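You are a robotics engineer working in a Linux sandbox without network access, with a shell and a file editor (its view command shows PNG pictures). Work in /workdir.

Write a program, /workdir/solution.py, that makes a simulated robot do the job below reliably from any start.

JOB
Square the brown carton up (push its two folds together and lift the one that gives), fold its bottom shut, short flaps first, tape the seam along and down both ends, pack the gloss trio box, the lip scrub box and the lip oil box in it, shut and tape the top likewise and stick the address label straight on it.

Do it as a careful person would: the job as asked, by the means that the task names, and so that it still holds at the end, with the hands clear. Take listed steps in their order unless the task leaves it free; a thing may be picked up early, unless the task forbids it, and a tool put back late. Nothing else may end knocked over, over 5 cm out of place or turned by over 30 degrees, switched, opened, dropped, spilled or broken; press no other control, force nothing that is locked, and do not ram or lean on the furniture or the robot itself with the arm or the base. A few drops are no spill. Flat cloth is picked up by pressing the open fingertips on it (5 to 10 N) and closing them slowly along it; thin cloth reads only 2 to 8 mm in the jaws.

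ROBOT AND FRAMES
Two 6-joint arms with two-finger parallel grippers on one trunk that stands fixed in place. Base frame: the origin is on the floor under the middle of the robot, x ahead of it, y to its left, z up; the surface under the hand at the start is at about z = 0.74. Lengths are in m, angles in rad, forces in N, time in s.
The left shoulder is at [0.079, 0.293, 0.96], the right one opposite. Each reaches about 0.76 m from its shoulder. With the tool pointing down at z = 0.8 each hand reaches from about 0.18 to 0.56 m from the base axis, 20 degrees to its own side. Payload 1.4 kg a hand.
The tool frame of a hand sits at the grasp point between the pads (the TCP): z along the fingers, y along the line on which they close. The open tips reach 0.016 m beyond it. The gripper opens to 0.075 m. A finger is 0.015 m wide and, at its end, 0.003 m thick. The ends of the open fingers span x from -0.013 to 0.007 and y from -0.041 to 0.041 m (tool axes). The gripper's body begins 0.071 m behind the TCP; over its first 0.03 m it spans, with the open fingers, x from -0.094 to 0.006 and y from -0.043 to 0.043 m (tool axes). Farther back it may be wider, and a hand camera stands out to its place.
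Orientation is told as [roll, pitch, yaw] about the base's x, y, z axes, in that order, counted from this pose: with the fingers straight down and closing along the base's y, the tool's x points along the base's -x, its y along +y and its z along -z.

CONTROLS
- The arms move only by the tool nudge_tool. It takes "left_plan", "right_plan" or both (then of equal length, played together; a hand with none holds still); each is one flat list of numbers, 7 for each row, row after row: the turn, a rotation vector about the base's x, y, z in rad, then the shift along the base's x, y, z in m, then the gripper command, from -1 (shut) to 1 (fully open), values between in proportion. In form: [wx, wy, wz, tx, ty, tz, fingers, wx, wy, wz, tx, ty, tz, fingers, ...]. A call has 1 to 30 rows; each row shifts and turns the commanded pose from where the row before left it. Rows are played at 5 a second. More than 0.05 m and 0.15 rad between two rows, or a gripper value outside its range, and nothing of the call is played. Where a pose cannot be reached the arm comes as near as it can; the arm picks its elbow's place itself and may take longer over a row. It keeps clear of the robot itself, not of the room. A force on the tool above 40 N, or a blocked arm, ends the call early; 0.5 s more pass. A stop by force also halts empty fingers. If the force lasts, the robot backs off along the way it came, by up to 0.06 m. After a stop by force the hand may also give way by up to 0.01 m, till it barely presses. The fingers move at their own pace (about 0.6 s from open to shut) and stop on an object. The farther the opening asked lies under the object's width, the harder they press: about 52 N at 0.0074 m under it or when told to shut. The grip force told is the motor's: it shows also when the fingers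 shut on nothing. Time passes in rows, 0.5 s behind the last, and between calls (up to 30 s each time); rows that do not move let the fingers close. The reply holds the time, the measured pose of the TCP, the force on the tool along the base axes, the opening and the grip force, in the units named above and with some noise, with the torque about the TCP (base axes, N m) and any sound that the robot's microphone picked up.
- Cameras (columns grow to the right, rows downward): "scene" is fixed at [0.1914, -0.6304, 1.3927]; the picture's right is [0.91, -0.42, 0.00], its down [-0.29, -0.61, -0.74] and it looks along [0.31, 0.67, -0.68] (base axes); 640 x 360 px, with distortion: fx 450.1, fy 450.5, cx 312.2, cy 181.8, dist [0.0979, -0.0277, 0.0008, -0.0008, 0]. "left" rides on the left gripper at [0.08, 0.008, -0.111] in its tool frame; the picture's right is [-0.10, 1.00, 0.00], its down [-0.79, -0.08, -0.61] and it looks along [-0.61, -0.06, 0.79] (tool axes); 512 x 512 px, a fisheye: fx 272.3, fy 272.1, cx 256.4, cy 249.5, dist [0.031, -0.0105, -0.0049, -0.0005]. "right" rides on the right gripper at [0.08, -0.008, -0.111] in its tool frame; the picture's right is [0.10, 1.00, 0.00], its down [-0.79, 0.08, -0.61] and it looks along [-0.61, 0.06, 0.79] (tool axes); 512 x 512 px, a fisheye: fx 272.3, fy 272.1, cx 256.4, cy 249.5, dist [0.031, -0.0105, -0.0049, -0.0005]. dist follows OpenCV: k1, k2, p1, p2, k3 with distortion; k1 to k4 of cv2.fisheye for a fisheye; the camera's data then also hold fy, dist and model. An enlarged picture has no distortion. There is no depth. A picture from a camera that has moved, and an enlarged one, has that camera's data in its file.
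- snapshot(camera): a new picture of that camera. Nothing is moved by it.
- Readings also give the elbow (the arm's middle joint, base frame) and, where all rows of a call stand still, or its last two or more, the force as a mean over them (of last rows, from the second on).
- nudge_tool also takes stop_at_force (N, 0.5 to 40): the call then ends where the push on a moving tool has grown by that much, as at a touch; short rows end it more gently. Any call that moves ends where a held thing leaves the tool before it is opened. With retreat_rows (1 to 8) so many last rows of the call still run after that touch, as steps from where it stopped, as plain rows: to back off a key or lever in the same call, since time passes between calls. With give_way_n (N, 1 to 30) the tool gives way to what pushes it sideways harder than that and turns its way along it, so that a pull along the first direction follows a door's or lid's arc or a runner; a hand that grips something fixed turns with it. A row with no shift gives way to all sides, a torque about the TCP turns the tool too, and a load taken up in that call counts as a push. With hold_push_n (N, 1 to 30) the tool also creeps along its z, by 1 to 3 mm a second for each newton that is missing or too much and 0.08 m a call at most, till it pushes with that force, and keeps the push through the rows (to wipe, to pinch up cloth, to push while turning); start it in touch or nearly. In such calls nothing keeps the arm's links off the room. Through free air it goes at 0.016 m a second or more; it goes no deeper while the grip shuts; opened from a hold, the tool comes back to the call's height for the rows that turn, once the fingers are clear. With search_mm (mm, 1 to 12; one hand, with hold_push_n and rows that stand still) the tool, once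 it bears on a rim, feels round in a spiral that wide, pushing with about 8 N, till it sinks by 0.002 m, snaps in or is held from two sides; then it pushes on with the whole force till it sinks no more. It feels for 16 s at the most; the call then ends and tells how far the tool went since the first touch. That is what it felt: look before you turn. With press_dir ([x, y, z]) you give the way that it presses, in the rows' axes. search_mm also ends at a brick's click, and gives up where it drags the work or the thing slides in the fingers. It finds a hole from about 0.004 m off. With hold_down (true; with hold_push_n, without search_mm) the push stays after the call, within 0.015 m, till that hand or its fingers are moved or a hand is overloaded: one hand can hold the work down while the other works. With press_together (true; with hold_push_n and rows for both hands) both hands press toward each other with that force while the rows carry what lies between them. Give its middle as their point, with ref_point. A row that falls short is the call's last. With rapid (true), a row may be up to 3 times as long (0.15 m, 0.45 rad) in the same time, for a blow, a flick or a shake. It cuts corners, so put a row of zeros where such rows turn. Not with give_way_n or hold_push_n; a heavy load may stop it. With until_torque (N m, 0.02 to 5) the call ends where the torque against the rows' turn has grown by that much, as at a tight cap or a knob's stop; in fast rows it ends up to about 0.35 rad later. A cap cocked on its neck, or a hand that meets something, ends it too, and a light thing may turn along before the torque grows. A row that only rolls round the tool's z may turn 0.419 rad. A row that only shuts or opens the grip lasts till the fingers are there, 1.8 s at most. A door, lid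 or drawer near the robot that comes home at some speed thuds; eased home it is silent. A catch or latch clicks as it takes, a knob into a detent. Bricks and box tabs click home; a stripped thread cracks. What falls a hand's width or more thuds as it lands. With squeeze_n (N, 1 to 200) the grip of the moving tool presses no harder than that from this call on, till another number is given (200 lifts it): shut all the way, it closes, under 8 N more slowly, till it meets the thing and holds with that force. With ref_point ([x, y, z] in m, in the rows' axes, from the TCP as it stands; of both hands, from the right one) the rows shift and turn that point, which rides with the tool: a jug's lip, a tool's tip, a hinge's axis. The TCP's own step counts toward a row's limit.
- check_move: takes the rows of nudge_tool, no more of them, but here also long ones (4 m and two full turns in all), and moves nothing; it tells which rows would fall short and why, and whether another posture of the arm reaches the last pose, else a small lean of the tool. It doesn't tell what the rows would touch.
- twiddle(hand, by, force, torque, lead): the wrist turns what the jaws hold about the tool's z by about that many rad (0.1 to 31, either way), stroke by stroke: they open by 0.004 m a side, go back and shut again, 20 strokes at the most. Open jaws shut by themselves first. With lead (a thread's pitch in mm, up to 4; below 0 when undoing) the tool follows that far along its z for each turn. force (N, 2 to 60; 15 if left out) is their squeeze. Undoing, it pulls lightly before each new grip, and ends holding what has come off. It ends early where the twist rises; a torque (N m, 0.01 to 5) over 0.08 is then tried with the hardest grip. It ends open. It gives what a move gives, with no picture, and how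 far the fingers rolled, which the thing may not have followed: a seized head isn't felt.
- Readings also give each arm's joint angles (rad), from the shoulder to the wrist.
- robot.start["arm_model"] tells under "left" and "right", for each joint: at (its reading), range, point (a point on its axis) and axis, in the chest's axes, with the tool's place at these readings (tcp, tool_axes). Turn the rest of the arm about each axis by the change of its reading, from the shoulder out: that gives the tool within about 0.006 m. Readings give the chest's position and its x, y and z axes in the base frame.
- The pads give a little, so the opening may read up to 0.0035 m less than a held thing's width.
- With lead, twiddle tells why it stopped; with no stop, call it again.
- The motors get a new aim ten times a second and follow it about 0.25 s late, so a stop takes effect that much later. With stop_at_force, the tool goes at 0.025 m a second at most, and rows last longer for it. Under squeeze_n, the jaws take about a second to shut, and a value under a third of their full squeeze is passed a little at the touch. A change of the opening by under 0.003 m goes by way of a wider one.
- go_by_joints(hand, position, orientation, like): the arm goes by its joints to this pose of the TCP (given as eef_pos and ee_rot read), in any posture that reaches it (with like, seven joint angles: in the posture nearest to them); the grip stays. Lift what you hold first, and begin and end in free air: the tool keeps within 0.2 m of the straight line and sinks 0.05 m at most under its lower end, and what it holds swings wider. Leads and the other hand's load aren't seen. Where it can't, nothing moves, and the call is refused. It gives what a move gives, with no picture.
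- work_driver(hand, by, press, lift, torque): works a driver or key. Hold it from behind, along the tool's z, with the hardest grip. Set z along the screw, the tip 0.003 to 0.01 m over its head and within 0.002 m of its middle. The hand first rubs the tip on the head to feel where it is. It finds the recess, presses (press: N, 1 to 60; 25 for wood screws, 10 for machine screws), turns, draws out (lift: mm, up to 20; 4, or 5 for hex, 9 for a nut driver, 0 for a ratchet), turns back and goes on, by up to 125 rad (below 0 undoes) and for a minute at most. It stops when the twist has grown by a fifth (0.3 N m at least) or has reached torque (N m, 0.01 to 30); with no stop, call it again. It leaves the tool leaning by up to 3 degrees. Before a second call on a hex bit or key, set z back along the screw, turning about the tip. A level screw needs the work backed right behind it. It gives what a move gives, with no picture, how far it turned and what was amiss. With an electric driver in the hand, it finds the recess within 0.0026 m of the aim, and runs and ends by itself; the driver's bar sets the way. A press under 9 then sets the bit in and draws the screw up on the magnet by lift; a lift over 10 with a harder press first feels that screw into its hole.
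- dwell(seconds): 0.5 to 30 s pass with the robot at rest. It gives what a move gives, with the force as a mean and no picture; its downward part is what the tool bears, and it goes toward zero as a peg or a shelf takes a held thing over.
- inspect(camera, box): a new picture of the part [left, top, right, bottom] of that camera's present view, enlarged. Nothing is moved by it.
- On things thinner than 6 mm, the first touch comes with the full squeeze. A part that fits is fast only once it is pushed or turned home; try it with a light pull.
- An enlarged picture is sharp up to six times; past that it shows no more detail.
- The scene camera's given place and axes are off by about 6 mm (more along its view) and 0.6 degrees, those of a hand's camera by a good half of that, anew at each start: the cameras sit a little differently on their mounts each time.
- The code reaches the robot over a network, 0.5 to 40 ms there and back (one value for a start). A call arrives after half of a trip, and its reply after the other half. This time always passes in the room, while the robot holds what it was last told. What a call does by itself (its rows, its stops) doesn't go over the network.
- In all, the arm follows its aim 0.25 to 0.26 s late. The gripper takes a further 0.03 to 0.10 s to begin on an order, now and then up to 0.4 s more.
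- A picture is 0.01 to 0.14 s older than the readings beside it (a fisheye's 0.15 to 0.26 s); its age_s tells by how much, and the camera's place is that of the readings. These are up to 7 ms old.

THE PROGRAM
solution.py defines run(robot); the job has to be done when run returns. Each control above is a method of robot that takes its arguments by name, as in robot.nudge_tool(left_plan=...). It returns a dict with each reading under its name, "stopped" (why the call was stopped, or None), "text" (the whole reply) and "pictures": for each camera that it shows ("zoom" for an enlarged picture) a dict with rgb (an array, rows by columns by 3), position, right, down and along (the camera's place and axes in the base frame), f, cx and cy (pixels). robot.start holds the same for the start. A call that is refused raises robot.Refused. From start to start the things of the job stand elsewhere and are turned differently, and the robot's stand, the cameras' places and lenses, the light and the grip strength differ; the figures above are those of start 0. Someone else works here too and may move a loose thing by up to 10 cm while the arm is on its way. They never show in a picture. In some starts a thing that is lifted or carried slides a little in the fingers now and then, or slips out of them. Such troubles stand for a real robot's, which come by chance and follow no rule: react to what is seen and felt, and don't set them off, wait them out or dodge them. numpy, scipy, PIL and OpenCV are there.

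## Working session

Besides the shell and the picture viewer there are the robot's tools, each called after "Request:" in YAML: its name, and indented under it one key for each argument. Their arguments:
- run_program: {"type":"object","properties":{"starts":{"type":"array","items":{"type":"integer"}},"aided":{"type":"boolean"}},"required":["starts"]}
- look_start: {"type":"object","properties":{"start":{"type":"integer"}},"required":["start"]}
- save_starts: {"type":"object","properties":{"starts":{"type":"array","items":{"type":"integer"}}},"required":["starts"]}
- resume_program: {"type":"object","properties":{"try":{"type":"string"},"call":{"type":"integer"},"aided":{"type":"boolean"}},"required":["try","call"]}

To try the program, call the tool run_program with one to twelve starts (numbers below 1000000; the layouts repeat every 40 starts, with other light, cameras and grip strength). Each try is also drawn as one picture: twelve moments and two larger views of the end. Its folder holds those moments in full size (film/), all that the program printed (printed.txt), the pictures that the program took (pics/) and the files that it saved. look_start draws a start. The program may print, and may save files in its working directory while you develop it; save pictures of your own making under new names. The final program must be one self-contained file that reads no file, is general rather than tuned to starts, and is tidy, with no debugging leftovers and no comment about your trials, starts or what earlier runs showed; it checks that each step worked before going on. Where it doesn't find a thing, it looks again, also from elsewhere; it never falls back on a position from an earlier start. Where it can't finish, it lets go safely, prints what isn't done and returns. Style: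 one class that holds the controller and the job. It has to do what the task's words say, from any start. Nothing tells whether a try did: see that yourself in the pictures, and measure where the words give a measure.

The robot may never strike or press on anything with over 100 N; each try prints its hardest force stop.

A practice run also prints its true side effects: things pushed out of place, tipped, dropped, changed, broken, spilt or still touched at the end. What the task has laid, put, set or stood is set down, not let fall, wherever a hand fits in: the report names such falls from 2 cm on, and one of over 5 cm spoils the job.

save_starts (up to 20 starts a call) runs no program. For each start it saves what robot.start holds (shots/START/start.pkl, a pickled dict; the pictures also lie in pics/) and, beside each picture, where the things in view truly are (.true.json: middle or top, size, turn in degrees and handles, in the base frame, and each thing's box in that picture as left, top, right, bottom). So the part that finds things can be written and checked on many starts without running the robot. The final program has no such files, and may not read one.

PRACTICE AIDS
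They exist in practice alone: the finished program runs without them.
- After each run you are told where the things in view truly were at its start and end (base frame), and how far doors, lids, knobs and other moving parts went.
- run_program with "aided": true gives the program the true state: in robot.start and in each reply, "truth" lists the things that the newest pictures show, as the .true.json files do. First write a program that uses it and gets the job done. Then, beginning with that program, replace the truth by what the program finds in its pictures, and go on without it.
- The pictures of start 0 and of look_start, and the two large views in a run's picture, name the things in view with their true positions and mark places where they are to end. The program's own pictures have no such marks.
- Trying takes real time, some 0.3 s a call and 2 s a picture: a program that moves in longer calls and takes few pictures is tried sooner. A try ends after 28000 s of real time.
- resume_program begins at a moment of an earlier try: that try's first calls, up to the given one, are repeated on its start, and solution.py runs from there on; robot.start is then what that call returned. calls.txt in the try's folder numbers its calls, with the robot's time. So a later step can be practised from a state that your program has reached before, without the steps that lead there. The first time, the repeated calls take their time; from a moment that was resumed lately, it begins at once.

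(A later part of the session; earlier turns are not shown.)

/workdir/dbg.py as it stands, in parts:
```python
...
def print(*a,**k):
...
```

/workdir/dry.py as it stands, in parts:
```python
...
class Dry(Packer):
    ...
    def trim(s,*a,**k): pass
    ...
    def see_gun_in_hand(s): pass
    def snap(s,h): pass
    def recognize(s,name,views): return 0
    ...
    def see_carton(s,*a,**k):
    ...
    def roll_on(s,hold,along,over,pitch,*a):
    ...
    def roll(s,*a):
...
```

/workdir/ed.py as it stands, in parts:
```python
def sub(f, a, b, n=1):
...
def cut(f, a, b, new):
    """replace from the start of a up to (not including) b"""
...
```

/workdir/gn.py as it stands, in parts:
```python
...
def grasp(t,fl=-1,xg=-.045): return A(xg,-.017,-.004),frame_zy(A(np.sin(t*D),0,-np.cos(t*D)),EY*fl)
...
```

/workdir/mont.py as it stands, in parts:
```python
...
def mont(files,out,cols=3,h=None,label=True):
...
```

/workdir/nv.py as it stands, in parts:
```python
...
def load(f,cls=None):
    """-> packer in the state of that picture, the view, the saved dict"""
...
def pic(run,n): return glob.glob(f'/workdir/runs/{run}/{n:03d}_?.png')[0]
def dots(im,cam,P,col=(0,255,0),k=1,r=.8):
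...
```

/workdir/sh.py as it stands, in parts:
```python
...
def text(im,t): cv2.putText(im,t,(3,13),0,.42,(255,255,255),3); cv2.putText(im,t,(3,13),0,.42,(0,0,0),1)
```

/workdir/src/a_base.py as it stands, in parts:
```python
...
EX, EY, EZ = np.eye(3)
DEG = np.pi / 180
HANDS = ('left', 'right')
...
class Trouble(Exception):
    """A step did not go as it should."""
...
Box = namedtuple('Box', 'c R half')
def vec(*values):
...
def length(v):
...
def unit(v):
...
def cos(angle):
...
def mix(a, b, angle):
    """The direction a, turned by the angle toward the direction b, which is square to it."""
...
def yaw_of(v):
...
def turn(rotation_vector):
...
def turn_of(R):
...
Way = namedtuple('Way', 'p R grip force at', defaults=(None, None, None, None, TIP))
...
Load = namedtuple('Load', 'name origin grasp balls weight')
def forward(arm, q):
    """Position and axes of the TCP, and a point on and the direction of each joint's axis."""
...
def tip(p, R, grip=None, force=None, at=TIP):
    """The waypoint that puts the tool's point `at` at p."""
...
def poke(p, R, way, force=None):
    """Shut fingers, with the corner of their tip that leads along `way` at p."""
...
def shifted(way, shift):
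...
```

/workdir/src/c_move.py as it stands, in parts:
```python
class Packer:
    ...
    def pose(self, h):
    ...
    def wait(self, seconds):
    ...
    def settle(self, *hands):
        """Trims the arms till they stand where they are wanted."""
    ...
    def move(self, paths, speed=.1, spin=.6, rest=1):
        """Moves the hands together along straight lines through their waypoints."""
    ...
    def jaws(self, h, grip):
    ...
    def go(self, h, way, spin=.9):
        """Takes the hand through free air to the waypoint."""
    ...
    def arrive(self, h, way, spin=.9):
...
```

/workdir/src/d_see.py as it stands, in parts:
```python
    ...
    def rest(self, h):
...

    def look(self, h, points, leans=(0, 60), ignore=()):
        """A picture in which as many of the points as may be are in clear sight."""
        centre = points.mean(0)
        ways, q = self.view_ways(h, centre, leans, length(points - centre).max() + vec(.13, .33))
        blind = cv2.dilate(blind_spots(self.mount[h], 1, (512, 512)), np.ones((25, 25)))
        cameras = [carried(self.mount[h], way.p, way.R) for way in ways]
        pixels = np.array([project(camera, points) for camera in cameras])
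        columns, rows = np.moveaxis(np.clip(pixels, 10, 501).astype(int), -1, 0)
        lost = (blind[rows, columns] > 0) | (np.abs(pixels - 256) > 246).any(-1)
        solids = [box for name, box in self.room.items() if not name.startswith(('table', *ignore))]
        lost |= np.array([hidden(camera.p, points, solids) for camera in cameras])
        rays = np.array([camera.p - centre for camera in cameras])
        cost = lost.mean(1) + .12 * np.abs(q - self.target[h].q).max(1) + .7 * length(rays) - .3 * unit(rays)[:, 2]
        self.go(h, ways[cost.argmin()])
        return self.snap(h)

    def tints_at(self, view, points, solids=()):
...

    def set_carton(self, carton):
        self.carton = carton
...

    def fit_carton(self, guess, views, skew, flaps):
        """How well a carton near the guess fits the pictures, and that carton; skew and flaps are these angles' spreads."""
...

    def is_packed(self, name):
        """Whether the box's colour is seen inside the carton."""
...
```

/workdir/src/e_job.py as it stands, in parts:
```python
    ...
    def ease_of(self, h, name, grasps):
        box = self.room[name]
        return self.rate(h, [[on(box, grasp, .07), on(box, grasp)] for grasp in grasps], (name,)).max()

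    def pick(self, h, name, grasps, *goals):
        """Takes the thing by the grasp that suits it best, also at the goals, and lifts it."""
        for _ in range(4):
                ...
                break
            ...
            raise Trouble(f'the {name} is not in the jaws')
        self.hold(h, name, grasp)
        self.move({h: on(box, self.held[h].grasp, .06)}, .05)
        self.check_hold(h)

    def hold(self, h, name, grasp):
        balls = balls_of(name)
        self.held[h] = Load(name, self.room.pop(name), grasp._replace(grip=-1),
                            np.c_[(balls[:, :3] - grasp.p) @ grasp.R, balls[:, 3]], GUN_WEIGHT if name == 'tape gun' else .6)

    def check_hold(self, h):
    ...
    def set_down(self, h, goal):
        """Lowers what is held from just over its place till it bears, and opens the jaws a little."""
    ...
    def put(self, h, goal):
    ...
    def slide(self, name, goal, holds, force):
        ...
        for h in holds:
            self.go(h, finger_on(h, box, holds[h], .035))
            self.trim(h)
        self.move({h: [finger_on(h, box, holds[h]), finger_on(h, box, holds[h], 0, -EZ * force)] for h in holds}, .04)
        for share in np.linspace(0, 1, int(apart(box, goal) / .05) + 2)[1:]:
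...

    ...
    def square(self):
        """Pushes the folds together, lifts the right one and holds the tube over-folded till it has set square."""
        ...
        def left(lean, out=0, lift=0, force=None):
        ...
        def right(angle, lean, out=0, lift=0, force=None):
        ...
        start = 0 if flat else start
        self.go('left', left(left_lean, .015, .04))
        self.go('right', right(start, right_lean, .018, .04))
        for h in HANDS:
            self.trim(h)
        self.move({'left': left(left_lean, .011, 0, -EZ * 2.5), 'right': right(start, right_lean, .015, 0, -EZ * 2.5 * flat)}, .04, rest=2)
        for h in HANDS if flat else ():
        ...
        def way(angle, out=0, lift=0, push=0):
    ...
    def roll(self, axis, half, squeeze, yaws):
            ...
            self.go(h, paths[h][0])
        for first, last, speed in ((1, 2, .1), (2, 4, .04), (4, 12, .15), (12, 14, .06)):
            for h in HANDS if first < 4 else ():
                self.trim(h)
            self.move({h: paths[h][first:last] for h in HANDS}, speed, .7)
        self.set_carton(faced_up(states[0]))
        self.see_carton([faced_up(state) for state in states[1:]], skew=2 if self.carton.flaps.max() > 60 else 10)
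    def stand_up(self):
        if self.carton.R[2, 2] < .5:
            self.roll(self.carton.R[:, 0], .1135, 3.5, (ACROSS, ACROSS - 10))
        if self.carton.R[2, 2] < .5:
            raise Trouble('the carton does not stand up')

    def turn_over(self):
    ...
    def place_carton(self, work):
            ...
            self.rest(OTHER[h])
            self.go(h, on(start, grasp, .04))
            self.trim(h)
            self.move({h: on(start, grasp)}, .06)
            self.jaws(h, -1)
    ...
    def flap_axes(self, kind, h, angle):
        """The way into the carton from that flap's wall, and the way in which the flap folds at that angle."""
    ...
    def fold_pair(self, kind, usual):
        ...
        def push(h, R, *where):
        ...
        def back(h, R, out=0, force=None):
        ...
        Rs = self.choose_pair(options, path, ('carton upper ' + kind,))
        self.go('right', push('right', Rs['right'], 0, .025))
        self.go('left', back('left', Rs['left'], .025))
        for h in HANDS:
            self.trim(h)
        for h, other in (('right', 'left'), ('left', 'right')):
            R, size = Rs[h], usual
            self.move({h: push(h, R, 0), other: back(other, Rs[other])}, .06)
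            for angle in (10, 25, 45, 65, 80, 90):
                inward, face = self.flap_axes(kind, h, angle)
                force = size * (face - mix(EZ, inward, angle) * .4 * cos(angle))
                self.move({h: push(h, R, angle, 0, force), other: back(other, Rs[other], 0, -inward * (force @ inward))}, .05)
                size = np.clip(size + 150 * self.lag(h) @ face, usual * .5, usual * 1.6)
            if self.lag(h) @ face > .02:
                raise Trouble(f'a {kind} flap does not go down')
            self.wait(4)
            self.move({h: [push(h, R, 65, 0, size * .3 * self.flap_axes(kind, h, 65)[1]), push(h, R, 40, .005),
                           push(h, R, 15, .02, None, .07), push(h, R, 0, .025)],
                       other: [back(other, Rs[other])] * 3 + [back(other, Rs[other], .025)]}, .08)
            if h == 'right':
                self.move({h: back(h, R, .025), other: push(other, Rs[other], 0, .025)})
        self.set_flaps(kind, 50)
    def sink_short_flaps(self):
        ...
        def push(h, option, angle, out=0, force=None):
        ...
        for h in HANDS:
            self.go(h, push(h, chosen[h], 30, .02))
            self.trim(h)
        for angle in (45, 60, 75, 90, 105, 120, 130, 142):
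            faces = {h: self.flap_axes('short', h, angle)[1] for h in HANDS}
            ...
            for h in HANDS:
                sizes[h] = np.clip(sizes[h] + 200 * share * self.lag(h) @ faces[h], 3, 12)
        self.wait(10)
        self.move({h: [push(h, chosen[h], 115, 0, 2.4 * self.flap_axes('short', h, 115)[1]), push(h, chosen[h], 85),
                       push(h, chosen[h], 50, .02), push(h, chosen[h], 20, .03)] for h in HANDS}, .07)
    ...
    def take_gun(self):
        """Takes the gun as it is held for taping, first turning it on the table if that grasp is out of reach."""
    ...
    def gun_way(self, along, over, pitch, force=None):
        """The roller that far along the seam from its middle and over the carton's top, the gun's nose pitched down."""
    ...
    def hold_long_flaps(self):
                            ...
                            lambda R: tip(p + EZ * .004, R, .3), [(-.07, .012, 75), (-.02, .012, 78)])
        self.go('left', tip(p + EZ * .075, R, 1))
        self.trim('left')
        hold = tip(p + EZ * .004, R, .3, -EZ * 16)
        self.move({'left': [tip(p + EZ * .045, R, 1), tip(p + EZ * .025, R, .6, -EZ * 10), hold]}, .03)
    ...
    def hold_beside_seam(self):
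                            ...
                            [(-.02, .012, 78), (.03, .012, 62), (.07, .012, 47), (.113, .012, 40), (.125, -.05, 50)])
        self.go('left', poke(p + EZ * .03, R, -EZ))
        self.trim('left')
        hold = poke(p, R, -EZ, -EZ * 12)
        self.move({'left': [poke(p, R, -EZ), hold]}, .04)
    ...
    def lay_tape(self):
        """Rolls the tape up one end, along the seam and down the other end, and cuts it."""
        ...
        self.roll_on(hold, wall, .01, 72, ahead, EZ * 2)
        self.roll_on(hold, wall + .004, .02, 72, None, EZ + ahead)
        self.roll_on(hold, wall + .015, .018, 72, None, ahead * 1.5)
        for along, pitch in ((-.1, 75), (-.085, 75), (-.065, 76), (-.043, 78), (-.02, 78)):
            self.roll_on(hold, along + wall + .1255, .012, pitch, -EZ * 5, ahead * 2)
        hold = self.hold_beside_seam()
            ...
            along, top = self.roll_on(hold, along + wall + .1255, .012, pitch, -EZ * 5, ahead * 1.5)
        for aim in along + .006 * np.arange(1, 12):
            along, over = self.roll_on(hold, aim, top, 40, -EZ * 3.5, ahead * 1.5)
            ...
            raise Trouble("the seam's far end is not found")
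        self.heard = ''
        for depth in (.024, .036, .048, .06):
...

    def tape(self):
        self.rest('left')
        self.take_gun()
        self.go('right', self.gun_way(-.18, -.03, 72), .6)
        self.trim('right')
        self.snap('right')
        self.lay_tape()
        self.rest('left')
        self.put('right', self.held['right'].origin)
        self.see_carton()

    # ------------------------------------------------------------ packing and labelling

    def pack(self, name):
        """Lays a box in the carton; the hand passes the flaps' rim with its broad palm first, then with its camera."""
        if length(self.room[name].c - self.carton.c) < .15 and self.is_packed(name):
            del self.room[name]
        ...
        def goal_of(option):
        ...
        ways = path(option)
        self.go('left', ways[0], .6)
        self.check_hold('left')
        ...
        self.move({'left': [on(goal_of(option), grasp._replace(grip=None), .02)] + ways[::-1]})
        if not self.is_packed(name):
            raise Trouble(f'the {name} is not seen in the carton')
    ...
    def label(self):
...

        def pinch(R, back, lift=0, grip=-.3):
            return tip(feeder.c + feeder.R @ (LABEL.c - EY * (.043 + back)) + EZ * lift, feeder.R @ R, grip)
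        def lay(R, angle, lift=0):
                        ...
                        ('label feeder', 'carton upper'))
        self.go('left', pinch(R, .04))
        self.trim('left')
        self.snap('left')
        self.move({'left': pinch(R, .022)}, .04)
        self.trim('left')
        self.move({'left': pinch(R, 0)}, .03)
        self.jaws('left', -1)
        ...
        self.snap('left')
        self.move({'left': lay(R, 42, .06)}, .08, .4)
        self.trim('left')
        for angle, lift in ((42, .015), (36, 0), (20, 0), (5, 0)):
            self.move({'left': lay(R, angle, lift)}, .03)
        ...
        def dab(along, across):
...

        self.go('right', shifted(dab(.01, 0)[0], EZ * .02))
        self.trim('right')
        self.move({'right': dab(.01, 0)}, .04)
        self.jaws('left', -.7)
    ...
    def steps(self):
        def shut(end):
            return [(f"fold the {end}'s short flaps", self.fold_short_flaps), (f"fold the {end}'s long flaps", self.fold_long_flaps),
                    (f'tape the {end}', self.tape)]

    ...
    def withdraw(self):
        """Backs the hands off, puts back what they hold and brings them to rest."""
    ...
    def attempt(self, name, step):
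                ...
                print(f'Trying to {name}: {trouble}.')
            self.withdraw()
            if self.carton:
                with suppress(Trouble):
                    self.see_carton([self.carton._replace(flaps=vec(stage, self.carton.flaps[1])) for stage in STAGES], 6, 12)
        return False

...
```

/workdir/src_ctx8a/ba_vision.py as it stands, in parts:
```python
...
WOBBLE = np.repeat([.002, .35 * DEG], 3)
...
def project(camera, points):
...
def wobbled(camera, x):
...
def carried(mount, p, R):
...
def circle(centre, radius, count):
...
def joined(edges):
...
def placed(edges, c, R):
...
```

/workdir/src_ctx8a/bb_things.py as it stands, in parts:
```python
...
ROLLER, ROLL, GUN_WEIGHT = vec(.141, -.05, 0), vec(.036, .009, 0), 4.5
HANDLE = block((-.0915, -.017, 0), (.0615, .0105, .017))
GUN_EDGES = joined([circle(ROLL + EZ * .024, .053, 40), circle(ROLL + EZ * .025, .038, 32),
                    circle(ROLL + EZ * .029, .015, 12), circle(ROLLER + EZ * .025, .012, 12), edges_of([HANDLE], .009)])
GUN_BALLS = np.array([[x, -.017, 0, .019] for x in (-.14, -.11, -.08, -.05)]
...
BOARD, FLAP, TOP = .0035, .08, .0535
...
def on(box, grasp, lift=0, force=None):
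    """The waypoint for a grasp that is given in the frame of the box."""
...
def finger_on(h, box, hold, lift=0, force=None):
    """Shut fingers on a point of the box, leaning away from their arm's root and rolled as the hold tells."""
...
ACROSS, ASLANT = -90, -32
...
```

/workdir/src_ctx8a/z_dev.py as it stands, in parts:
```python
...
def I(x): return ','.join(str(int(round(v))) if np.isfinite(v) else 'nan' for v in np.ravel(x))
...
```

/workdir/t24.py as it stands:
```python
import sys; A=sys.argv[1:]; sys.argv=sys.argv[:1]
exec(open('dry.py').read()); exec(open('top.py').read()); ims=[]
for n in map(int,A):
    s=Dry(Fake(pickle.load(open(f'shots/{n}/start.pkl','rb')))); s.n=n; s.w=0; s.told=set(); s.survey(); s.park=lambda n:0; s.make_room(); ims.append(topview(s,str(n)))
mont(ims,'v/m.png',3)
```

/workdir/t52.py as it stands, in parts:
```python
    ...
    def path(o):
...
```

```bash
cd /workdir; python3 - <<'E'
from ed import *
# pick / set_down / slide
sub('j',"""        box = self.room[name]
        self.trim(h)
        self.move({h: on(box, grasp, .035)})
        self.trim(h)
""","""        box = self.room[name]
        self.move({h: on(box, grasp, .04)})
        self.settle(h)
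""")
sub('j',"""        self.check_hold(h)
        self.trim(h)
        self.move({h: on(goal, grasp, .02)}, .06)
""","""        self.check_hold(h)
        self.trim(h)
        self.move({h: on(goal, grasp, .02)}, .06)
""")
sub('j',"""            self.go(h, finger_on(h, box, holds[h], .035))
            self.trim(h)
""","""            self.arrive(h, finger_on(h, box, holds[h], .035))
""")
sub('j',"""        self.go('left', left(left_lean, .015, .04))
        self.go('right', right(start, right_lean, .018, .04))
        for h in HANDS:
            self.trim(h)
""","""        self.arrive('left', left(left_lean, .015, .04))
        self.arrive('right', right(start, right_lean, .018, .04))
""")
sub('j',"""        for first, last, speed in ((1, 2, .1), (2, 4, .04), (4, 12, .15), (12, 14, .06)):
            for h in HANDS if first < 4 else ():
                self.trim(h)
            self.move({h: paths[h][first:last] for h in HANDS}, speed, .7)
""","""        self.move({h: paths[h][1] for h in HANDS})
        self.settle(*HANDS)
        for first, last, speed in ((2, 4, .04), (4, 12, .15), (12, 14, .06)):
            self.move({h: paths[h][first:last] for h in HANDS}, speed, .7)
""")
sub('j',"""        if self.carton.R[2, 2] < .5:
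            self.roll(self.carton.R[:, 0], .1135, 3.5, (ACROSS, ACROSS - 10))
""","""        if self.carton.R[2, 2] < .5:
            if self.carton.skew < -8:
                self.square()
            self.roll(self.carton.R[:, 0], .1135, 4.5, (ACROSS, ACROSS - 10))
""")
sub('j',"""            self.go(h, on(start, grasp, .04))
            self.trim(h)
""","""            self.arrive(h, on(start, grasp, .04))
""")
cut('j',"        self.go('right', push('right', Rs['right'], 0, .025))","            self.wait(4)","""        self.go('right', push('right', Rs['right'], 0, .025))
        self.go('left', back('left', Rs['left'], .025))
        for h, other in (('right', 'left'), ('left', 'right')):
            R, size, angle = Rs[h], usual, -6
            self.settle(*HANDS)
            self.move({h: push(h, R, 0), other: back(other, Rs[other])}, .06)
            for _ in range(12):
                aim = min(angle + 20, 90)
                inward, face = self.flap_axes(kind, h, aim)
                force = size * (face - mix(EZ, inward, aim) * .4 * cos(aim))
                self.move({h: push(h, R, aim, 0, force), other: back(other, Rs[other], 0, -inward * (force @ inward))}, .05)
                lag = self.lag(h) @ face
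                self.trim(h, [face])
                self.trim(other, [inward])
                size, angle = np.clip(size + 150 * lag, usual * .5, usual * 1.6), max(aim - lag / .06 / DEG, 0)
                if aim == 90 and angle > 79:
                    break
            else:
                raise Trouble(f'a {kind} flap does not go down')
""")
sub('j',"""            self.go(h, push(h, chosen[h], 30, .02))
            self.trim(h)
""","""            self.arrive(h, push(h, chosen[h], 30, .02))
""")
sub('j',"""                sizes[h] = np.clip(sizes[h] + 200 * share * self.lag(h) @ faces[h], 3, 12)
""","""                sizes[h] = np.clip(sizes[h] + 200 * share * self.lag(h) @ faces[h], 3, 12)
                self.trim(h, [faces[h]])
""")
sub('j',"""        self.go('left', tip(p + EZ * .075, R, 1))
        self.trim('left')
""","""        self.arrive('left', tip(p + EZ * .075, R, 1))
""")
sub('j',"""        self.go('left', poke(p + EZ * .03, R, -EZ))
        self.trim('left')
""","""        self.arrive('left', poke(p + EZ * .03, R, -EZ))
""")
cut('j',"        for aim in along + .006 * np.arange(1, 12):","        self.heard = ''","""        for aim in np.arange(along + .006, wall + .265, .006):
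            along, over = self.roll_on(hold, aim, top, 40, -EZ * np.interp(aim - wall, (.235, .26), (3.5, 7)), ahead * 1.5)
            if over < top - .009:
                break
""")
cut('j',"    def tape(self):","    # ------------------------------------------------------------ packing",'''    def tape(self):
        self.rest('left')
        self.take_gun()
        self.go('right', self.gun_way(-.18, -.03, 72), .6)
        self.see_gun_in_hand()
        self.move({'right': self.gun_way(-.175, -.04, 72)}, .04)
        self.settle('right')
        self.lay_tape()

    def lay_gun_down(self):
        self.rest('left')
        if self.held['right']:
            self.put('right', self.held['right'].origin)
        self.see_carton()

''')
sub('j',"""                    (f'tape the {end}', self.tape)]""","""                    (f'tape the {end}', self.tape), (f'lay the gun down after the {end}', self.lay_gun_down)]""")
sub('s',"    def set_carton(self, carton):",'''    def see_gun_in_hand(self):
        """Corrects the grasp by what the gun has slid and turned in the jaws."""
        view, (name, _, grasp, _, _), (p, R) = self.snap('right'), self.held['right'], self.pose('right')[:2]

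        def grasp_at(x):
            return grasp._replace(p=grasp.p + vec(x[0], 0, x[1]), R=turn(EY * x[2] * DEG) @ grasp.R)

        def model(x, eye):
            axes = R @ grasp_at(x).R.T
            return placed(GUN_EDGES, p - axes @ grasp_at(x).p, axes), []

        fit = self.fit([view], [], model, vec(.005, .004, 2), 40, WOBBLE / 3)
        self.hold('right', name, self.held['right'].origin, grasp_at(fit.x))

    def set_carton(self, carton):''')
sub('j',"self.hold(h, name, grasp)\n","self.hold(h, name, self.room.pop(name), grasp)\n")
sub('j',"def hold(self, h, name, grasp):","def hold(self, h, name, origin, grasp):")
sub('j',"Load(name, self.room.pop(name), grasp","Load(name, origin, grasp")
E
cat > t53.py <<'E'
from sh import *
ims=[]
for run in ('052_start42','052_start45','052_start62'):
  for f in sorted(glob.glob(f'runs/{run}/???_r.pkl')):
    d=pickle.load(open(f,'rb'))
    if not d['where'].startswith('tape:1721'): continue
    out=[]
    for x in ((0,0,0),(.008,0,0),(0,.008,0),(0,0,5),(0,.005,-6)):
        s,v,d=load(f); L=s.held['right']; g0=L.grasp; g=g0._replace(p=g0.p+vec(x[0],0,x[1]),R=turn(EY*x[2]*DEG)@g0.R); s.held['right']=L._replace(grasp=g)
        s.snap=lambda h:v; s.pose=lambda h:Way(*forward(s.arm[h],v.q+s.error[h][:6])[:2]); s.see_gun_in_hand(); g=s.held['right'].grasp
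        out.append(f"{I(((ROLLER-g.p)@g.R@g0.R.T-(ROLLER-g0.p))*1e3)} r{turn_of(g.R@g0.R.T)[1]/DEG:.1f} s{s.support:.2f}")
        if x==(0,0,0):
            im=d['rgb'][:,:,::-1].copy(); cam=carried(wobbled(v.mount,s.error['right'][6:12]),g.p,g.R); dots(im,cam,GUN_EDGES.points); ims.append(im[:350])
    print(f[-14:],*out,sep=' | ')
mont(ims,'v/m.png',3)
E
python3 t53.py
```

```text
rt42/058_r.pkl | 0,0,-11 r-3.5 s0.51 | 0,0,-11 r-3.6 s0.51 | 0,0,-11 r-3.3 s0.50 | 1,0,-7 r-1.7 s0.45 | 0,0,-12 r-4.1 s0.51
rt42/100_r.pkl | 0,0,-8 r-3.0 s0.50 | 0,0,-8 r-3.2 s0.52 | 0,0,-7 r-2.5 s0.46 | 1,0,-4 r-1.4 s0.47 | 0,0,-10 r-4.0 s0.52
rt45/068_r.pkl | 0,0,-4 r-2.0 s0.49 | 0,0,-4 r-2.2 s0.49 | 0,0,-2 r-1.3 s0.47 | 0,0,-1 r-0.9 s0.46 | -1,0,-9 r-4.4 s0.52
rt45/104_r.pkl | -1,0,-5 r-2.5 s0.48 | -1,0,-6 r-3.0 s0.48 | 0,0,-3 r-1.5 s0.47 | 1,0,1 r0.3 s0.42 | -2,0,-10 r-4.7 s0.51
rt62/056_r.pkl | 2,0,-6 r-2.4 s0.47 | 2,0,-6 r-2.8 s0.48 | 3,0,-3 r-0.8 s0.44 | 3,0,0 r0.5 s0.43 | 1,0,-9 r-4.0 s0.50
rt62/062_r.pkl | 0,0,-12 r-3.8 s0.47 | 0,0,-12 r-3.8 s0.48 | 0,0,-11 r-3.1 s0.47 | 1,0,-8 r-2.1 s0.46 | -1,0,-14 r-4.7 s0.49
```

View /workdir/v/m.png

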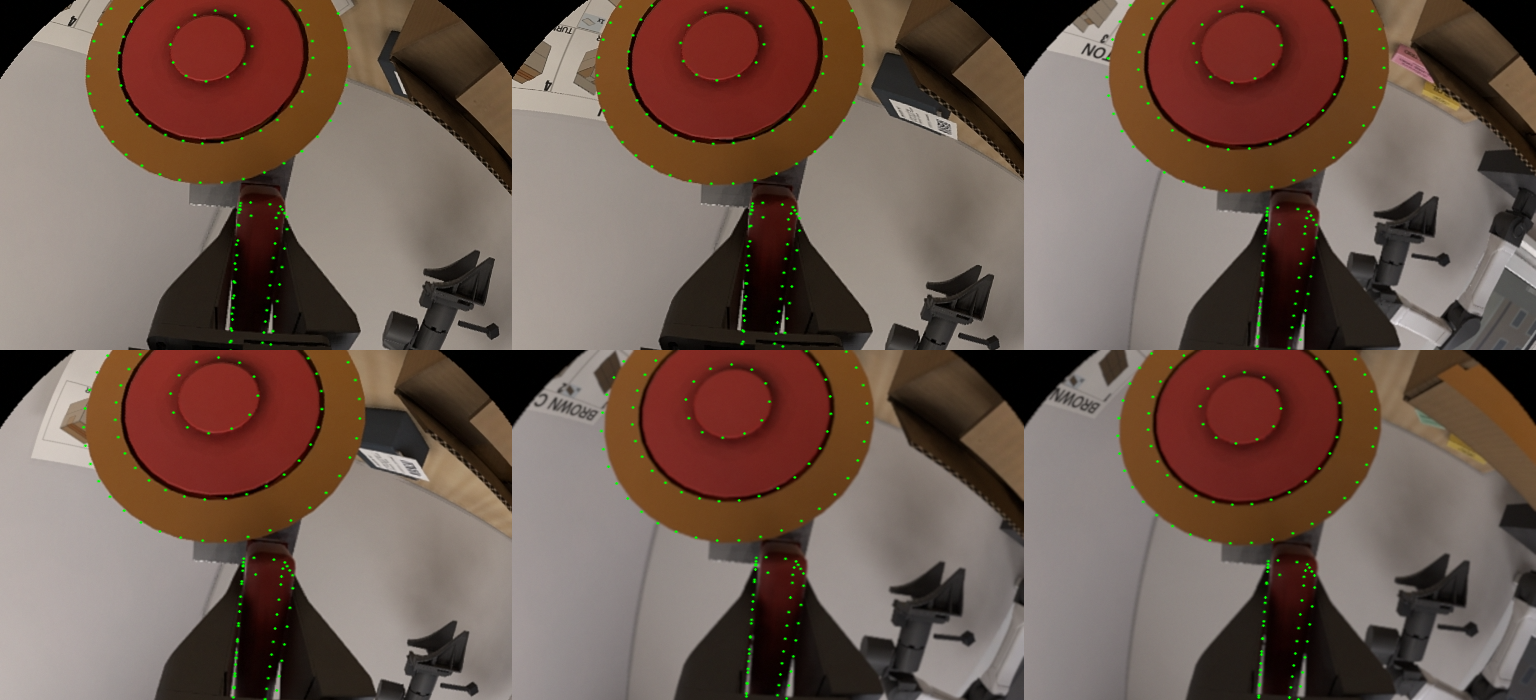

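```bash
cd /workdir; cat > tp.py <<'E'
"""unfolded view of the taped top and both ends: python3 tp.py RUN:N,N ..."""
from sh import *
def unfold(run,ns,out):
    s,v,d=load(pic(run,ns[-1]+1) if glob.glob(f'runs/{run}/{ns[-1]+1:03d}_?.png') else pic(run,ns[-1])); c=s.carton
    V=[load(pic(run,n)) for n in ns]; s=V[-1][0]; c=s.carton; s.fit_=None
    old=s.fit
    def fit(*a,**k): s.fit_=old(*a,**k); return s.fit_
    s.fit=fit; c=s.fit_carton(c,[x[1] for x in V],1,.5)[1]
    a,b=np.meshgrid(np.arange(-.215,.215,.001),np.arange(.09,-.09,-.001)); over=np.maximum(np.abs(a)-.1135,0)
    P=c.c+np.stack([np.clip(a,-.1135,.1135),b,TOP-over],-1)@c.R.T
    for cam,x in zip(s.fit_.cameras,V):
        q=project(cam,P).astype(np.float32); im=cv2.remap(x[2]['rgb'][:,:,::-1].copy(),q[...,0],q[...,1],cv2.INTER_CUBIC)
        for k in (-1,1):
            if k*(cam.p-c.c)@c.R[:,0]<.125: im[a*k>.1135]=0
        for i in range(0,430,10): im[90,i]=(0,255,0)
        for k in (101,328): im[::5,k]=(0,255,0)
        text(im,x[2]['name'][-13:]); out.append(im)
if __name__=='__main__':
    out=[]
    for a in sys.argv[1:]: r,n=a.split(':'); unfold(r,list(map(int,n.split(','))),out)
    mont(out,'v/m.png',4 if len(out)>8 else 2)
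E
grep "tape:1725\|label:1817" runs/052_start4[25]/log.txt | cut -c1-40; python3 tp.py 052_start42:59,60 052_start42:101,102 052_start45:69,70 052_start45:105,106 052_start62:57,58 052_start45:113,114
```

```text
runs/052_start42/log.txt:  #60 carton tr
runs/052_start42/log.txt:  #102 carton t
runs/052_start45/log.txt:  #70 carton tr
runs/052_start45/log.txt:  #106 carton t
runs/052_start45/log.txt:  #114 carton t
```

View /workdir/v/m.png

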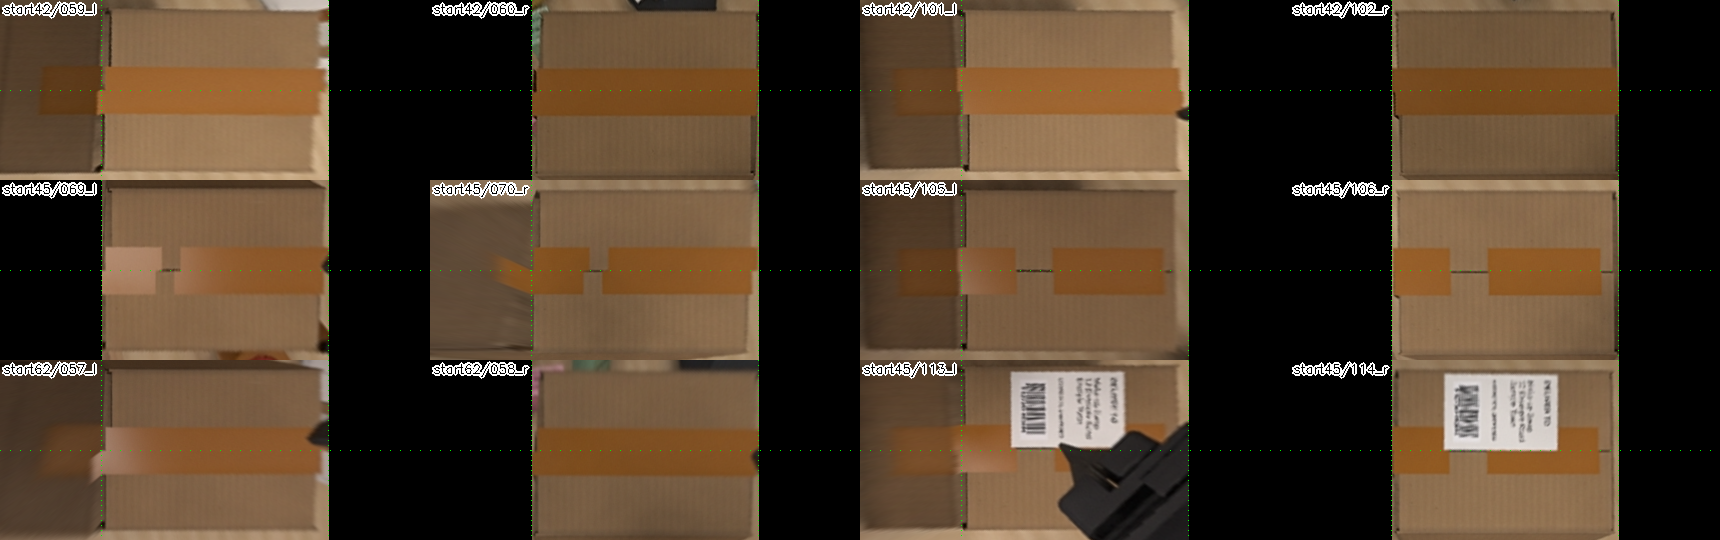

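```bash
cd /workdir; for r in 45 42; do sed -n '/STEP 13/,/STEP 14/p' runs/052_start$r/moves.txt | grep -A1 "roll_on" | grep -v "^--" | sed 's/.* r:\([^ ]*\) lag[^ ]* \(F[^ ]*\) w[0-9]* \(q[^ ]*\) .*/\2 \3/; s/ *roller aim//' | paste - - | cut -c1-90; echo; done
```

```text
F7,-1,-5 q1,14,114,-16,40,-36	 -165,-45,72 at -163,-42 side 1
F6,-1,-5 q3,12,118,-19,42,-35	 -150,-45,72 at -149,-44 side 0
F7,-1,-4 q4,10,121,-20,43,-34	 -138,-45,72 at -136,-44 side 0
F10,-3,-5 q5,8,124,-21,45,-33	 -126,-45,72 at -123,-47 side 1
F2,-2,-8 q6,6,123,-20,44,-33	 -123,-35,72 at -124,-29 side -5
F4,-1,-8 q6,6,121,-18,44,-33	 -123,-25,72 at -124,-22 side -5
F3,-3,-8 q6,5,120,-15,44,-34	 -123,-15,72 at -125,-13 side -3
F2,-2,-8 q6,4,118,-12,44,-34	 -123,-5,72 at -123,-5 side -2
F0,0,-8 q5,3,115,-8,45,-33	 -123,10,72 at -121,8 side 0
F0,-1,-7 q6,2,115,-6,45,-33	 -119,20,72 at -112,12 side 3
F6,0,-3 q7,0,117,-6,46,-32	 -108,18,72 at -96,15 side 2
F-1,0,2 q7,0,117,-5,45,-30	 -97,12,75 at -84,5 side 8
F5,0,2 q8,-2,120,-7,46,-30	 -82,12,75 at -76,6 side 5
F6,-1,2 q10,-4,122,-8,49,-28	 -62,12,76 at -57,6 side 4
F6,-1,1 q12,-6,124,-7,49,-26	 -40,12,78 at -35,6 side 5
F5,0,2 q15,-10,127,-8,52,-24	 -17,12,78 at -13,6 side 4
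F5,0,2 q24,-18,136,-10,63,-27	 8,12,71 at 9,7 side 7
F5,1,1 q39,-26,144,-14,79,-31	 33,12,62 at 36,7 side 6
F3,2,2 q52,-27,148,-18,93,-35	 53,12,54 at 58,7 side 5
F1,-1,1 q66,-25,152,-25,109,-40	 73,12,47 at 75,7 side 7
F1,-1,0 q75,-20,153,-31,119,-43	 93,12,42 at 93,7 side 7
F1,0,1 q79,-17,154,-36,123,-46	 99,7,40 at 98,7 side 5
F1,-5,0 q80,-15,154,-38,125,-45	 105,7,40 at 102,7 side 2
F-1,-5,-2 q82,-15,153,-38,125,-43	 111,7,40 at 118,1 side -1
F1,-5,-4 q83,-14,153,-35,125,-42	 117,7,40 at 125,-9 side 5
F-3,2,-1 q84,-9,155,-42,129,-43	 125,-17,40 at 121,-17 side 9
F-8,3,-1 q84,-6,156,-48,128,-45	 121,-29,40 at 120,-25 side 2
F-7,3,0 q83,-4,158,-53,127,-45	 120,-41,40 at 120,-35 side -1
F-7,3,0 q83,-1,159,-59,127,-45	 120,-53,40 at 121,-45 side -3
F-5,4,-9 q76,-9,159,-50,119,-38	 121,-53,48 at 120,-44 side -9

F4,0,-3 q11,20,110,-21,48,-31	 -165,-45,72 at -166,-39 side -4
F7,1,-6 q12,19,113,-22,50,-31	 -150,-45,72 at -150,-52 side 1
F7,0,-4 q14,17,116,-23,51,-30	 -138,-45,72 at -136,-47 side 0
F10,-2,-5 q15,15,119,-25,52,-29	 -126,-45,72 at -121,-46 side -1
F3,-2,-7 q16,12,118,-25,53,-29	 -121,-35,72 at -121,-23 side -10
F3,-2,-8 q16,12,117,-22,53,-30	 -121,-25,72 at -123,-20 side -7
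F2,0,-9 q16,11,115,-18,53,-30	 -121,-15,72 at -123,-11 side -3
F3,0,-8 q16,11,114,-16,53,-30	 -121,-5,72 at -123,-5 side 0
F0,0,-9 q15,9,111,-12,53,-29	 -121,10,72 at -119,9 side 3
F2,0,-7 q16,9,110,-9,54,-29	 -117,20,72 at -109,13 side 4
F6,0,-2 q17,7,112,-10,54,-28	 -106,18,72 at -96,13 side 4
F0,0,4 q17,7,112,-9,54,-27	 -95,12,75 at -91,10 side 7
F6,1,3 q19,5,115,-12,55,-26	 -80,12,75 at -79,11 side 1
F6,0,2 q21,3,118,-13,57,-24	 -60,12,76 at -61,10 side 0
F5,1,2 q23,2,119,-13,59,-22	 -38,12,78 at -38,10 side 0
F5,1,2 q26,-1,121,-13,61,-20	 -15,12,78 at -14,11 side -1
F5,1,2 q35,-7,129,-16,71,-25	 10,12,71 at 8,11 side 3
F5,4,1 q47,-11,135,-20,86,-30	 35,12,62 at 34,12 side 2
F0,-1,3 q59,-11,139,-25,98,-35	 55,12,54 at 55,11 side 2
F2,-1,4 q69,-7,141,-32,110,-40	 75,12,47 at 75,11 side 2
F1,0,3 q76,-3,141,-37,119,-43	 95,12,42 at 93,11 side 3
F0,1,3 q79,-1,142,-39,121,-45	 99,11,40 at 100,11 side 1
F1,-6,-2 q80,0,141,-39,122,-45	 105,11,40 at 104,11 side 1
F1,-4,-2 q81,0,141,-39,123,-44	 111,11,40 at 111,11 side -1
F-1,-4,-2 q82,1,140,-38,124,-42	 117,11,40 at 125,5 side 0
F0,-4,-3 q83,1,140,-37,124,-41	 123,11,40 at 130,-4 side 5
F-5,2,0 q84,6,141,-42,127,-43	 130,-13,40 at 126,-16 side 7
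F-8,2,0 q84,8,143,-48,126,-45	 126,-25,40 at 125,-21 side 1
F-7,3,1 q83,10,144,-52,125,-44	 125,-37,40 at 125,-33 side -2
F-6,2,0 q83,13,145,-56,125,-44	 125,-49,40 at 125,-47 side -1
F-5,6,-7 q78,6,145,-49,119,-37	 125,-49,48 at 125,-49 side -4
```

```bash
cd /workdir; python3 - <<'E'
from sh import *
for run in ('052_start42','052_start45','052_start62'):
  for f in sorted(glob.glob(f'runs/{run}/???_r.pkl')):
    d=pickle.load(open(f,'rb'))
    if not d['where'].startswith('tape:1721'): continue
    s,v,d=load(f); t=d['fresh'].get('red tape gun'); 
    if run.endswith('42') and '058' in f: print(t, list(d['fresh']))
    p,R=forward(s.arm['right'],v.q+s.error['right'][:6])[:2]; g=s.held['right'].grasp; A=R@g.R.T; c=p-A@g.p
    s.snap=lambda h:v; s.pose=lambda h:Way(p,R); s.see_gun_in_hand(); g=s.held['right'].grasp; A2=R@g.R.T; c2=p-A2@g.p
    tc=s.frame[0]+s.frame[1]@vec(*t['centre'])
    print(f[-14:],'true-model in gun axes',I((tc-c)@A*1e3),'after fit',I((tc-c2)@A*1e3),'yaw',t['yaw'],I((yaw_of(A[:,0]),yaw_of(A2[:,0]))))
E
```

```text
{'name': 'red tape gun', 'centre': [0.575, -0.144, 1.047], 'size': [0.307, 0.125, 0.058], 'yaw': -35.0, 'tilt': 90, 'foot_top_z': [0.881, 1.213], 'handles': [[0.536, -0.118, 1.129]]} ['brown carton', 'gloss trio box', 'brown carton inside', 'lip scrub box', 'lip oil box', 'address label', 'red tape gun', 'brown carton right bottom flap', 'brown carton back bottom flap', 'brown carton front bottom flap', 'brown carton right wall', 'brown carton back wall', 'brown carton left bottom flap', 'brown carton left wall', 'brown carton right top flap', 'brown carton left top flap']
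rt42/058_r.pkl true-model in gun axes 1,-3,-2 after fit 0,-3,0 yaw -35.0 -34,-24
rt42/100_r.pkl true-model in gun axes 1,-3,1 after fit 1,-3,1 yaw -33.0 -30,-19
rt45/068_r.pkl true-model in gun axes -2,-5,-1 after fit -2,-5,-2 yaw -15.0 -12,-6
rt45/104_r.pkl true-model in gun axes -2,-4,1 after fit -2,-4,0 yaw -36.0 -33,-25
rt62/056_r.pkl true-model in gun axes -1,-7,-1 after fit -4,-7,-2 yaw -18.0 -17,-8
rt62/062_r.pkl true-model in gun axes -2,-7,-5 after fit -2,-7,-2 yaw -18.0 -17,-5
```

```bash
cd /workdir; python3 - <<'E'
from ed import *
sub('t',"""circle(ROLL + EZ * .024, .053, 40), circle(ROLL + EZ * .025, .038, 32),
                    circle(ROLL + EZ * .029, .015, 12)""","""circle(ROLL + EZ * .024, .0512, 40), circle(ROLL + EZ * .025, .0363, 32),
                    circle(ROLL + EZ * .029, .014, 12)""")
sub('j',""", (f'lay the gun down after the {end}', self.lay_gun_down)]""","]")
cut('j',"    def tape(self):","    # ------------------------------------------------------------ packing",'''    def tape(self):
        """Tapes the upper end, once more if the tape has gaps, and lays the gun down."""
        for _ in range(3):
            if self.carton.flaps[0, 2:].min() > 72 and self.is_taped():
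                return
            self.rest('left')
            self.take_gun()
            self.go('right', self.gun_way(-.18, -.03, 72), .6)
            self.see_gun_in_hand()
            self.move({'right': self.gun_way(-.175, -.04, 72)}, .04)
            self.settle('right')
            self.lay_tape()
            self.rest('left')
            self.put('right', self.held['right'].origin)
            self.see_carton(flaps=(.1, .1, 6, 6))
        if not self.is_taped():
            print('The tape has gaps.')

''')
sub('j',"""        self.roll_on(hold, wall + .004, .02, 72, None, EZ + ahead)
        self.roll_on(hold, wall + .015, .018, 72, None, ahead * 1.5)
        for along, pitch in ((-.1, 75), (-.085, 75), (-.065, 76), (-.043, 78), (-.02, 78)):
""","""        self.roll_on(hold, wall + .004, .02, 72, None, EZ + ahead * .5)
        self.roll_on(hold, wall + .014, .018, 72)
        self.roll_on(hold, wall + .017, .012, 72, -EZ * 4)
        for along, pitch in ((-.1, 74), (-.085, 75), (-.065, 76), (-.043, 78), (-.02, 78)):
""")
sub('s',"def look(self, h, points, leans=(0, 60), ignore=()):","def look(self, h, points, leans=(0, 60), ignore=(), side=EZ):")
sub('s','''"""A picture in which as many of the points as may be are in clear sight."""''','''"""A picture, rather from that side, in which as many of the points as may be are in clear sight."""''')
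sub('s',"- .3 * unit(rays)[:, 2]","- .3 * unit(rays) @ side")
sub('s',"    def is_packed(self, name):",'''    def bare_seam(self):
        """For places 5 mm apart, along the seam and down both ends: whether they look like the card beside them."""
        (c, R, _, _), contrast = self.carton, 0
        along, across = np.meshgrid(np.linspace(-.145, .145, 59), (-.045, -.011, .011, .045))
        points = c + np.stack([np.clip(along, -.114, .114), across, TOP - np.maximum(np.abs(along) - .114, 0)], -1) @ R.T
        for h, k in zip(HANDS, (-1, 1)):
            view = self.look(h, points[:, along[0] * k > .02].reshape(-1, 3), (25, 65), side=R[:, 0] * k * 4 + EZ * 2)
            tint = self.tints_at(view, points, [Box(c, R, vec(.113, .083, .053))])
            contrast = np.fmax(contrast, length((tint[1:3] - tint[::3]) * (.3, 1, 1)).min(0))
        return contrast < .08

    def is_taped(self):
        return np.convolve(self.bare_seam(), np.ones(3)).max() < 3

    def is_packed(self, name):''')
cut('j',"        self.go('left', ways[0], .6)","        if not self.is_packed(name):","""        self.arrive('left', ways[0], .6)
        self.check_hold('left')
        try:
            self.move({'left': ways[1:3]}, .08)
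            if self.lag('left')[2] < -.014:
                raise Trouble('the hand meets the rim of the carton')
            self.trim('left')
            self.move({'left': ways[3:]}, .06)
            self.set_down('left', goal_of(option))
        finally:
            ways = [on(goal_of(option), grasp._replace(grip=None), .02)] + ways[:0:-1]
            self.move({'left': [way for way in ways if way.p[2] > self.pose('left').p[2]] + path(option)[:1]})
""")
sub('j',"def pinch(R, back, lift=0, grip=-.3):","def pinch(R, back, lift=0, grip=0):")
cut('j',"        self.go('left', pinch(R, .04))","        self.move({'left': pinch(R, 0)}","""        self.go('left', pinch(R, .045))
        self.move({'left': pinch(R, .03)}, .04)
        self.settle('left')
""")
sub('j',"""        self.snap('left')
        self.move({'left': lay(R, 42, .06)}, .08, .4)
        self.trim('left')
""","""        self.move({'left': lay(R, 42, .06)}, .08, .4)
        self.settle('left')
""")
sub('j',"""        self.go('right', shifted(dab(.01, 0)[0], EZ * .02))
        self.trim('right')
""","""        self.arrive('right', shifted(dab(.01, 0)[0], EZ * .02))
""")
sub('j',"""            self.withdraw()
            if self.carton:
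""","""            self.withdraw()
            if any(self.held.values()):
                break
            if self.carton:
""")
E
python3 t53.py; cat > t54.py <<'E'
from sh import *
for run,ns in (('052_start42',(59,60)),('052_start42',(101,102)),('052_start45',(69,70)),('052_start45',(105,106)),('052_start62',(57,58))):
    V=[load(pic(run,n)) for n in ns]; s=V[-1][0]; s.carton=s.fit_carton(s.carton,[x[1] for x in V],1,.5)[1]
    s.look=lambda h,*a,**k:V[h=='right'][1]; print(run,''.join('.#'[int(not b)] for b in s.bare_seam()))
E
python3 t54.py
```

```text
rt42/058_r.pkl | -1,0,-3 r-1.4 s0.58 | -1,0,-3 r-1.4 s0.58 | 0,0,-3 r-1.1 s0.58 | 0,0,-2 r-0.7 s0.56 | -1,0,-5 r-2.5 s0.59
rt42/100_r.pkl | 0,0,0 r-1.1 s0.59 | -1,0,-1 r-1.3 s0.58 | 0,0,0 r-0.9 s0.58 | 0,0,2 r-0.1 s0.55 | -1,0,-2 r-1.9 s0.60
rt45/068_r.pkl | -1,0,0 r-1.6 s0.57 | -2,0,1 r-1.5 s0.56 | -1,0,1 r-1.0 s0.56 | -1,0,5 r0.7 s0.52 | -2,0,-2 r-2.4 s0.59
rt45/104_r.pkl | -2,0,-1 r-2.1 s0.55 | -2,0,-1 r-2.0 s0.55 | -1,0,2 r-0.7 s0.53 | -1,0,3 r-0.2 s0.53 | -2,0,-2 r-2.7 s0.57
rt62/056_r.pkl | 1,0,1 r-1.0 s0.54 | 1,0,1 r-1.0 s0.55 | 1,0,1 r-0.7 s0.54 | 2,0,3 r0.4 s0.51 | 1,0,-2 r-2.5 s0.57
rt62/062_r.pkl | -1,0,-5 r-2.1 s0.58 | -1,0,-5 r-2.2 s0.58 | 0,0,-3 r-1.3 s0.57 | 0,0,4 r3.1 s0.49 | -1,0,-7 r-2.8 s0.57
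052_start42 ####################################################.......
052_start42 ####################################################..#....
052_start45 ###.#############.....#############################........
052_start45 ##################.......#######################...........
052_start62 ###########################################................
```

```bash
cd /workdir; python3 - <<'E'
from ed import *
sub('s',"(c, R, _, _), contrast = self.carton, 0","(c, R, _, _), contrast = self.carton, np.nan")
E
python3 t54.py; cat > t55.py <<'E'
from sh import *
V=[]
for run in ('052_start42','052_start45','052_start62'):
  for f in sorted(glob.glob(f'runs/{run}/???_r.pkl')):
    if pickle.load(open(f,'rb'))['where'].startswith('tape:1721'): V.append(load(f))
for s,v,d in V:
    p,R=forward(s.arm['right'],v.q+s.error['right'][:6])[:2]; g0=s.held['right'].grasp
    def model(x,eye):
        g=g0._replace(p=g0.p+vec(x[0],0,x[1]),R=turn(EY*.5*DEG)@g0.R); A=R@g.R.T
        E=joined([circle(ROLL+EZ*.024,.0512+x[2],40),circle(ROLL+EZ*(.025+x[3]),.0363+x[4],32),circle(ROLL+EZ*(.029+x[5]),.014+x[6],12)])
        return placed(E,p-A@g.p,A),[]
    r=s.fit([v],[],model,vec(.003,.001,.002,.002,.002,.002,.002),20,WOBBLE/3); print(np.round(r.x*1e3,1),round(np.nanmean(r.support),2))
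E
python3 t55.py
```

```text
052_start42 ####################################################..#####
052_start42 ####################################################..#####
052_start45 ###.#############.....#############################.#######
052_start45 ##################.......#######################.....######
052_start62 ###########################################################
[ 0.4  0.1 -0.4 -0.7 -0.7 -1.  -1. ] 0.84
[-0.3 -0.1  0.7 -0.6  0.  -1.3 -0.7] 0.83
[-0.3  0.3  2.  -0.8 -0.7 -1.5 -0.3] 0.81
[ 0.   0.2  1.9 -0.7  0.8 -1.1 -0.4] 0.8
[-2.1  0.4  1.5 -0.5 -1.  -0.9 -0.4] 0.79
[ 0.3  0.6 -0.1 -0.5 -0.7 -1.  -0.9] 0.8
```

```bash
cd /workdir; python3 - <<'E'
from ed import *
sub('t',"""circle(ROLL + EZ * .024, .0512, 40), circle(ROLL + EZ * .025, .0363, 32),
                    circle(ROLL + EZ * .029, .014, 12)""","""circle(ROLL + EZ * .024, .052, 40), circle(ROLL + EZ * .0243, .036, 32),
                    circle(ROLL + EZ * .028, .0134, 12)""")
sub('s',"vec(.005, .004, 2), 40","vec(.005, .004, 1.5), 40")
E
python3 t53.py; cat dr.sh; cat top.py; sed -i "s/    def snap(s,h): pass/    def snap(s,h): pass\n    def tints_at(s,view,points,solids=()): return points*np.nan/" dry.py; python3 t24.py 3 6 9 13 15 29
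```

```text
rt42/058_r.pkl | 0,0,0 r0.7 s0.64 | 0,0,0 r0.6 s0.64 | 0,0,0 r1.0 s0.63 | 1,0,4 r2.8 s0.60 | 0,0,-3 r-0.9 s0.59
rt42/100_r.pkl | 0,0,3 r1.1 s0.63 | 0,0,3 r1.0 s0.62 | 0,0,3 r1.3 s0.63 | 1,0,8 r3.5 s0.60 | 0,0,-1 r-0.8 s0.59
rt45/068_r.pkl | 0,0,5 r1.2 s0.69 | -1,0,5 r1.2 s0.68 | 0,0,5 r1.5 s0.68 | 0,0,9 r3.5 s0.63 | -1,0,1 r-0.6 s0.65
rt45/104_r.pkl | -1,0,4 r0.9 s0.67 | -1,0,4 r0.7 s0.66 | -1,0,5 r1.3 s0.67 | 0,0,9 r3.5 s0.62 | -1,0,2 r-0.4 s0.66
rt62/056_r.pkl | 2,0,3 r0.7 s0.68 | 2,0,3 r0.7 s0.68 | 2,0,5 r1.7 s0.67 | 2,0,8 r3.0 s0.64 | 1,0,-1 r-1.0 s0.62
rt62/062_r.pkl | 0,0,0 r0.8 s0.68 | 0,0,-1 r0.3 s0.70 | 0,0,0 r1.1 s0.67 | 1,0,3 r2.2 s0.64 | 0,0,-3 r-0.8 s0.67
#!/bin/sh
# two dry runs in parallel: dr.sh "1 3" "6 9"
export OMP_NUM_THREADS=1; cd /workdir
timeout 560 python3 dry.py $1 > v/d1.txt 2>&1 &
timeout 560 python3 dry.py $2 > v/d2.txt 2>&1; wait; cat v/d1.txt v/d2.txt | cut -c1-190
def topview(s,title=''):
    k=420; im=np.full((int(1.15*k),int(1.45*k),3),255,np.uint8)
    px=lambda p:np.round(np.stack([(.6-p[...,1])*k,(1.-p[...,0])*k],-1)).astype(np.int32)
    def box(b,col,w=1): cv2.polylines(im,[cv2.convexHull(px(corners(b)))],True,col,w)
    if s.zone:
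        for c,r in zip(*s.zone): cv2.circle(im,px(c),int(r*k),(200,255,200),-1)
    box(s.table_top,(0,140,200),2)
    for n,b in s.room.items():
        if n not in('table','mast'): box(b,{'gloss trio box':(200,0,255),'lip oil box':(0,200,220),'lip scrub box':(0,160,0),'tape gun':(0,0,255),'label feeder':(0,0,0)}.get(n,(150,150,150)),2)
    for n,p in s.spots.items():
        if not isinstance(p,Box): cv2.circle(im,px(p),3,(255,0,0),-1)
    for h in HANDS: cv2.circle(im,px(ARMS[h].root),4,(0,0,0),-1); cv2.circle(im,px(ARMS[h].root),int(.46*k),(230,200,200),1)
    cv2.putText(im,title,(5,20),0,.7,(0,0,0),2); return im
```

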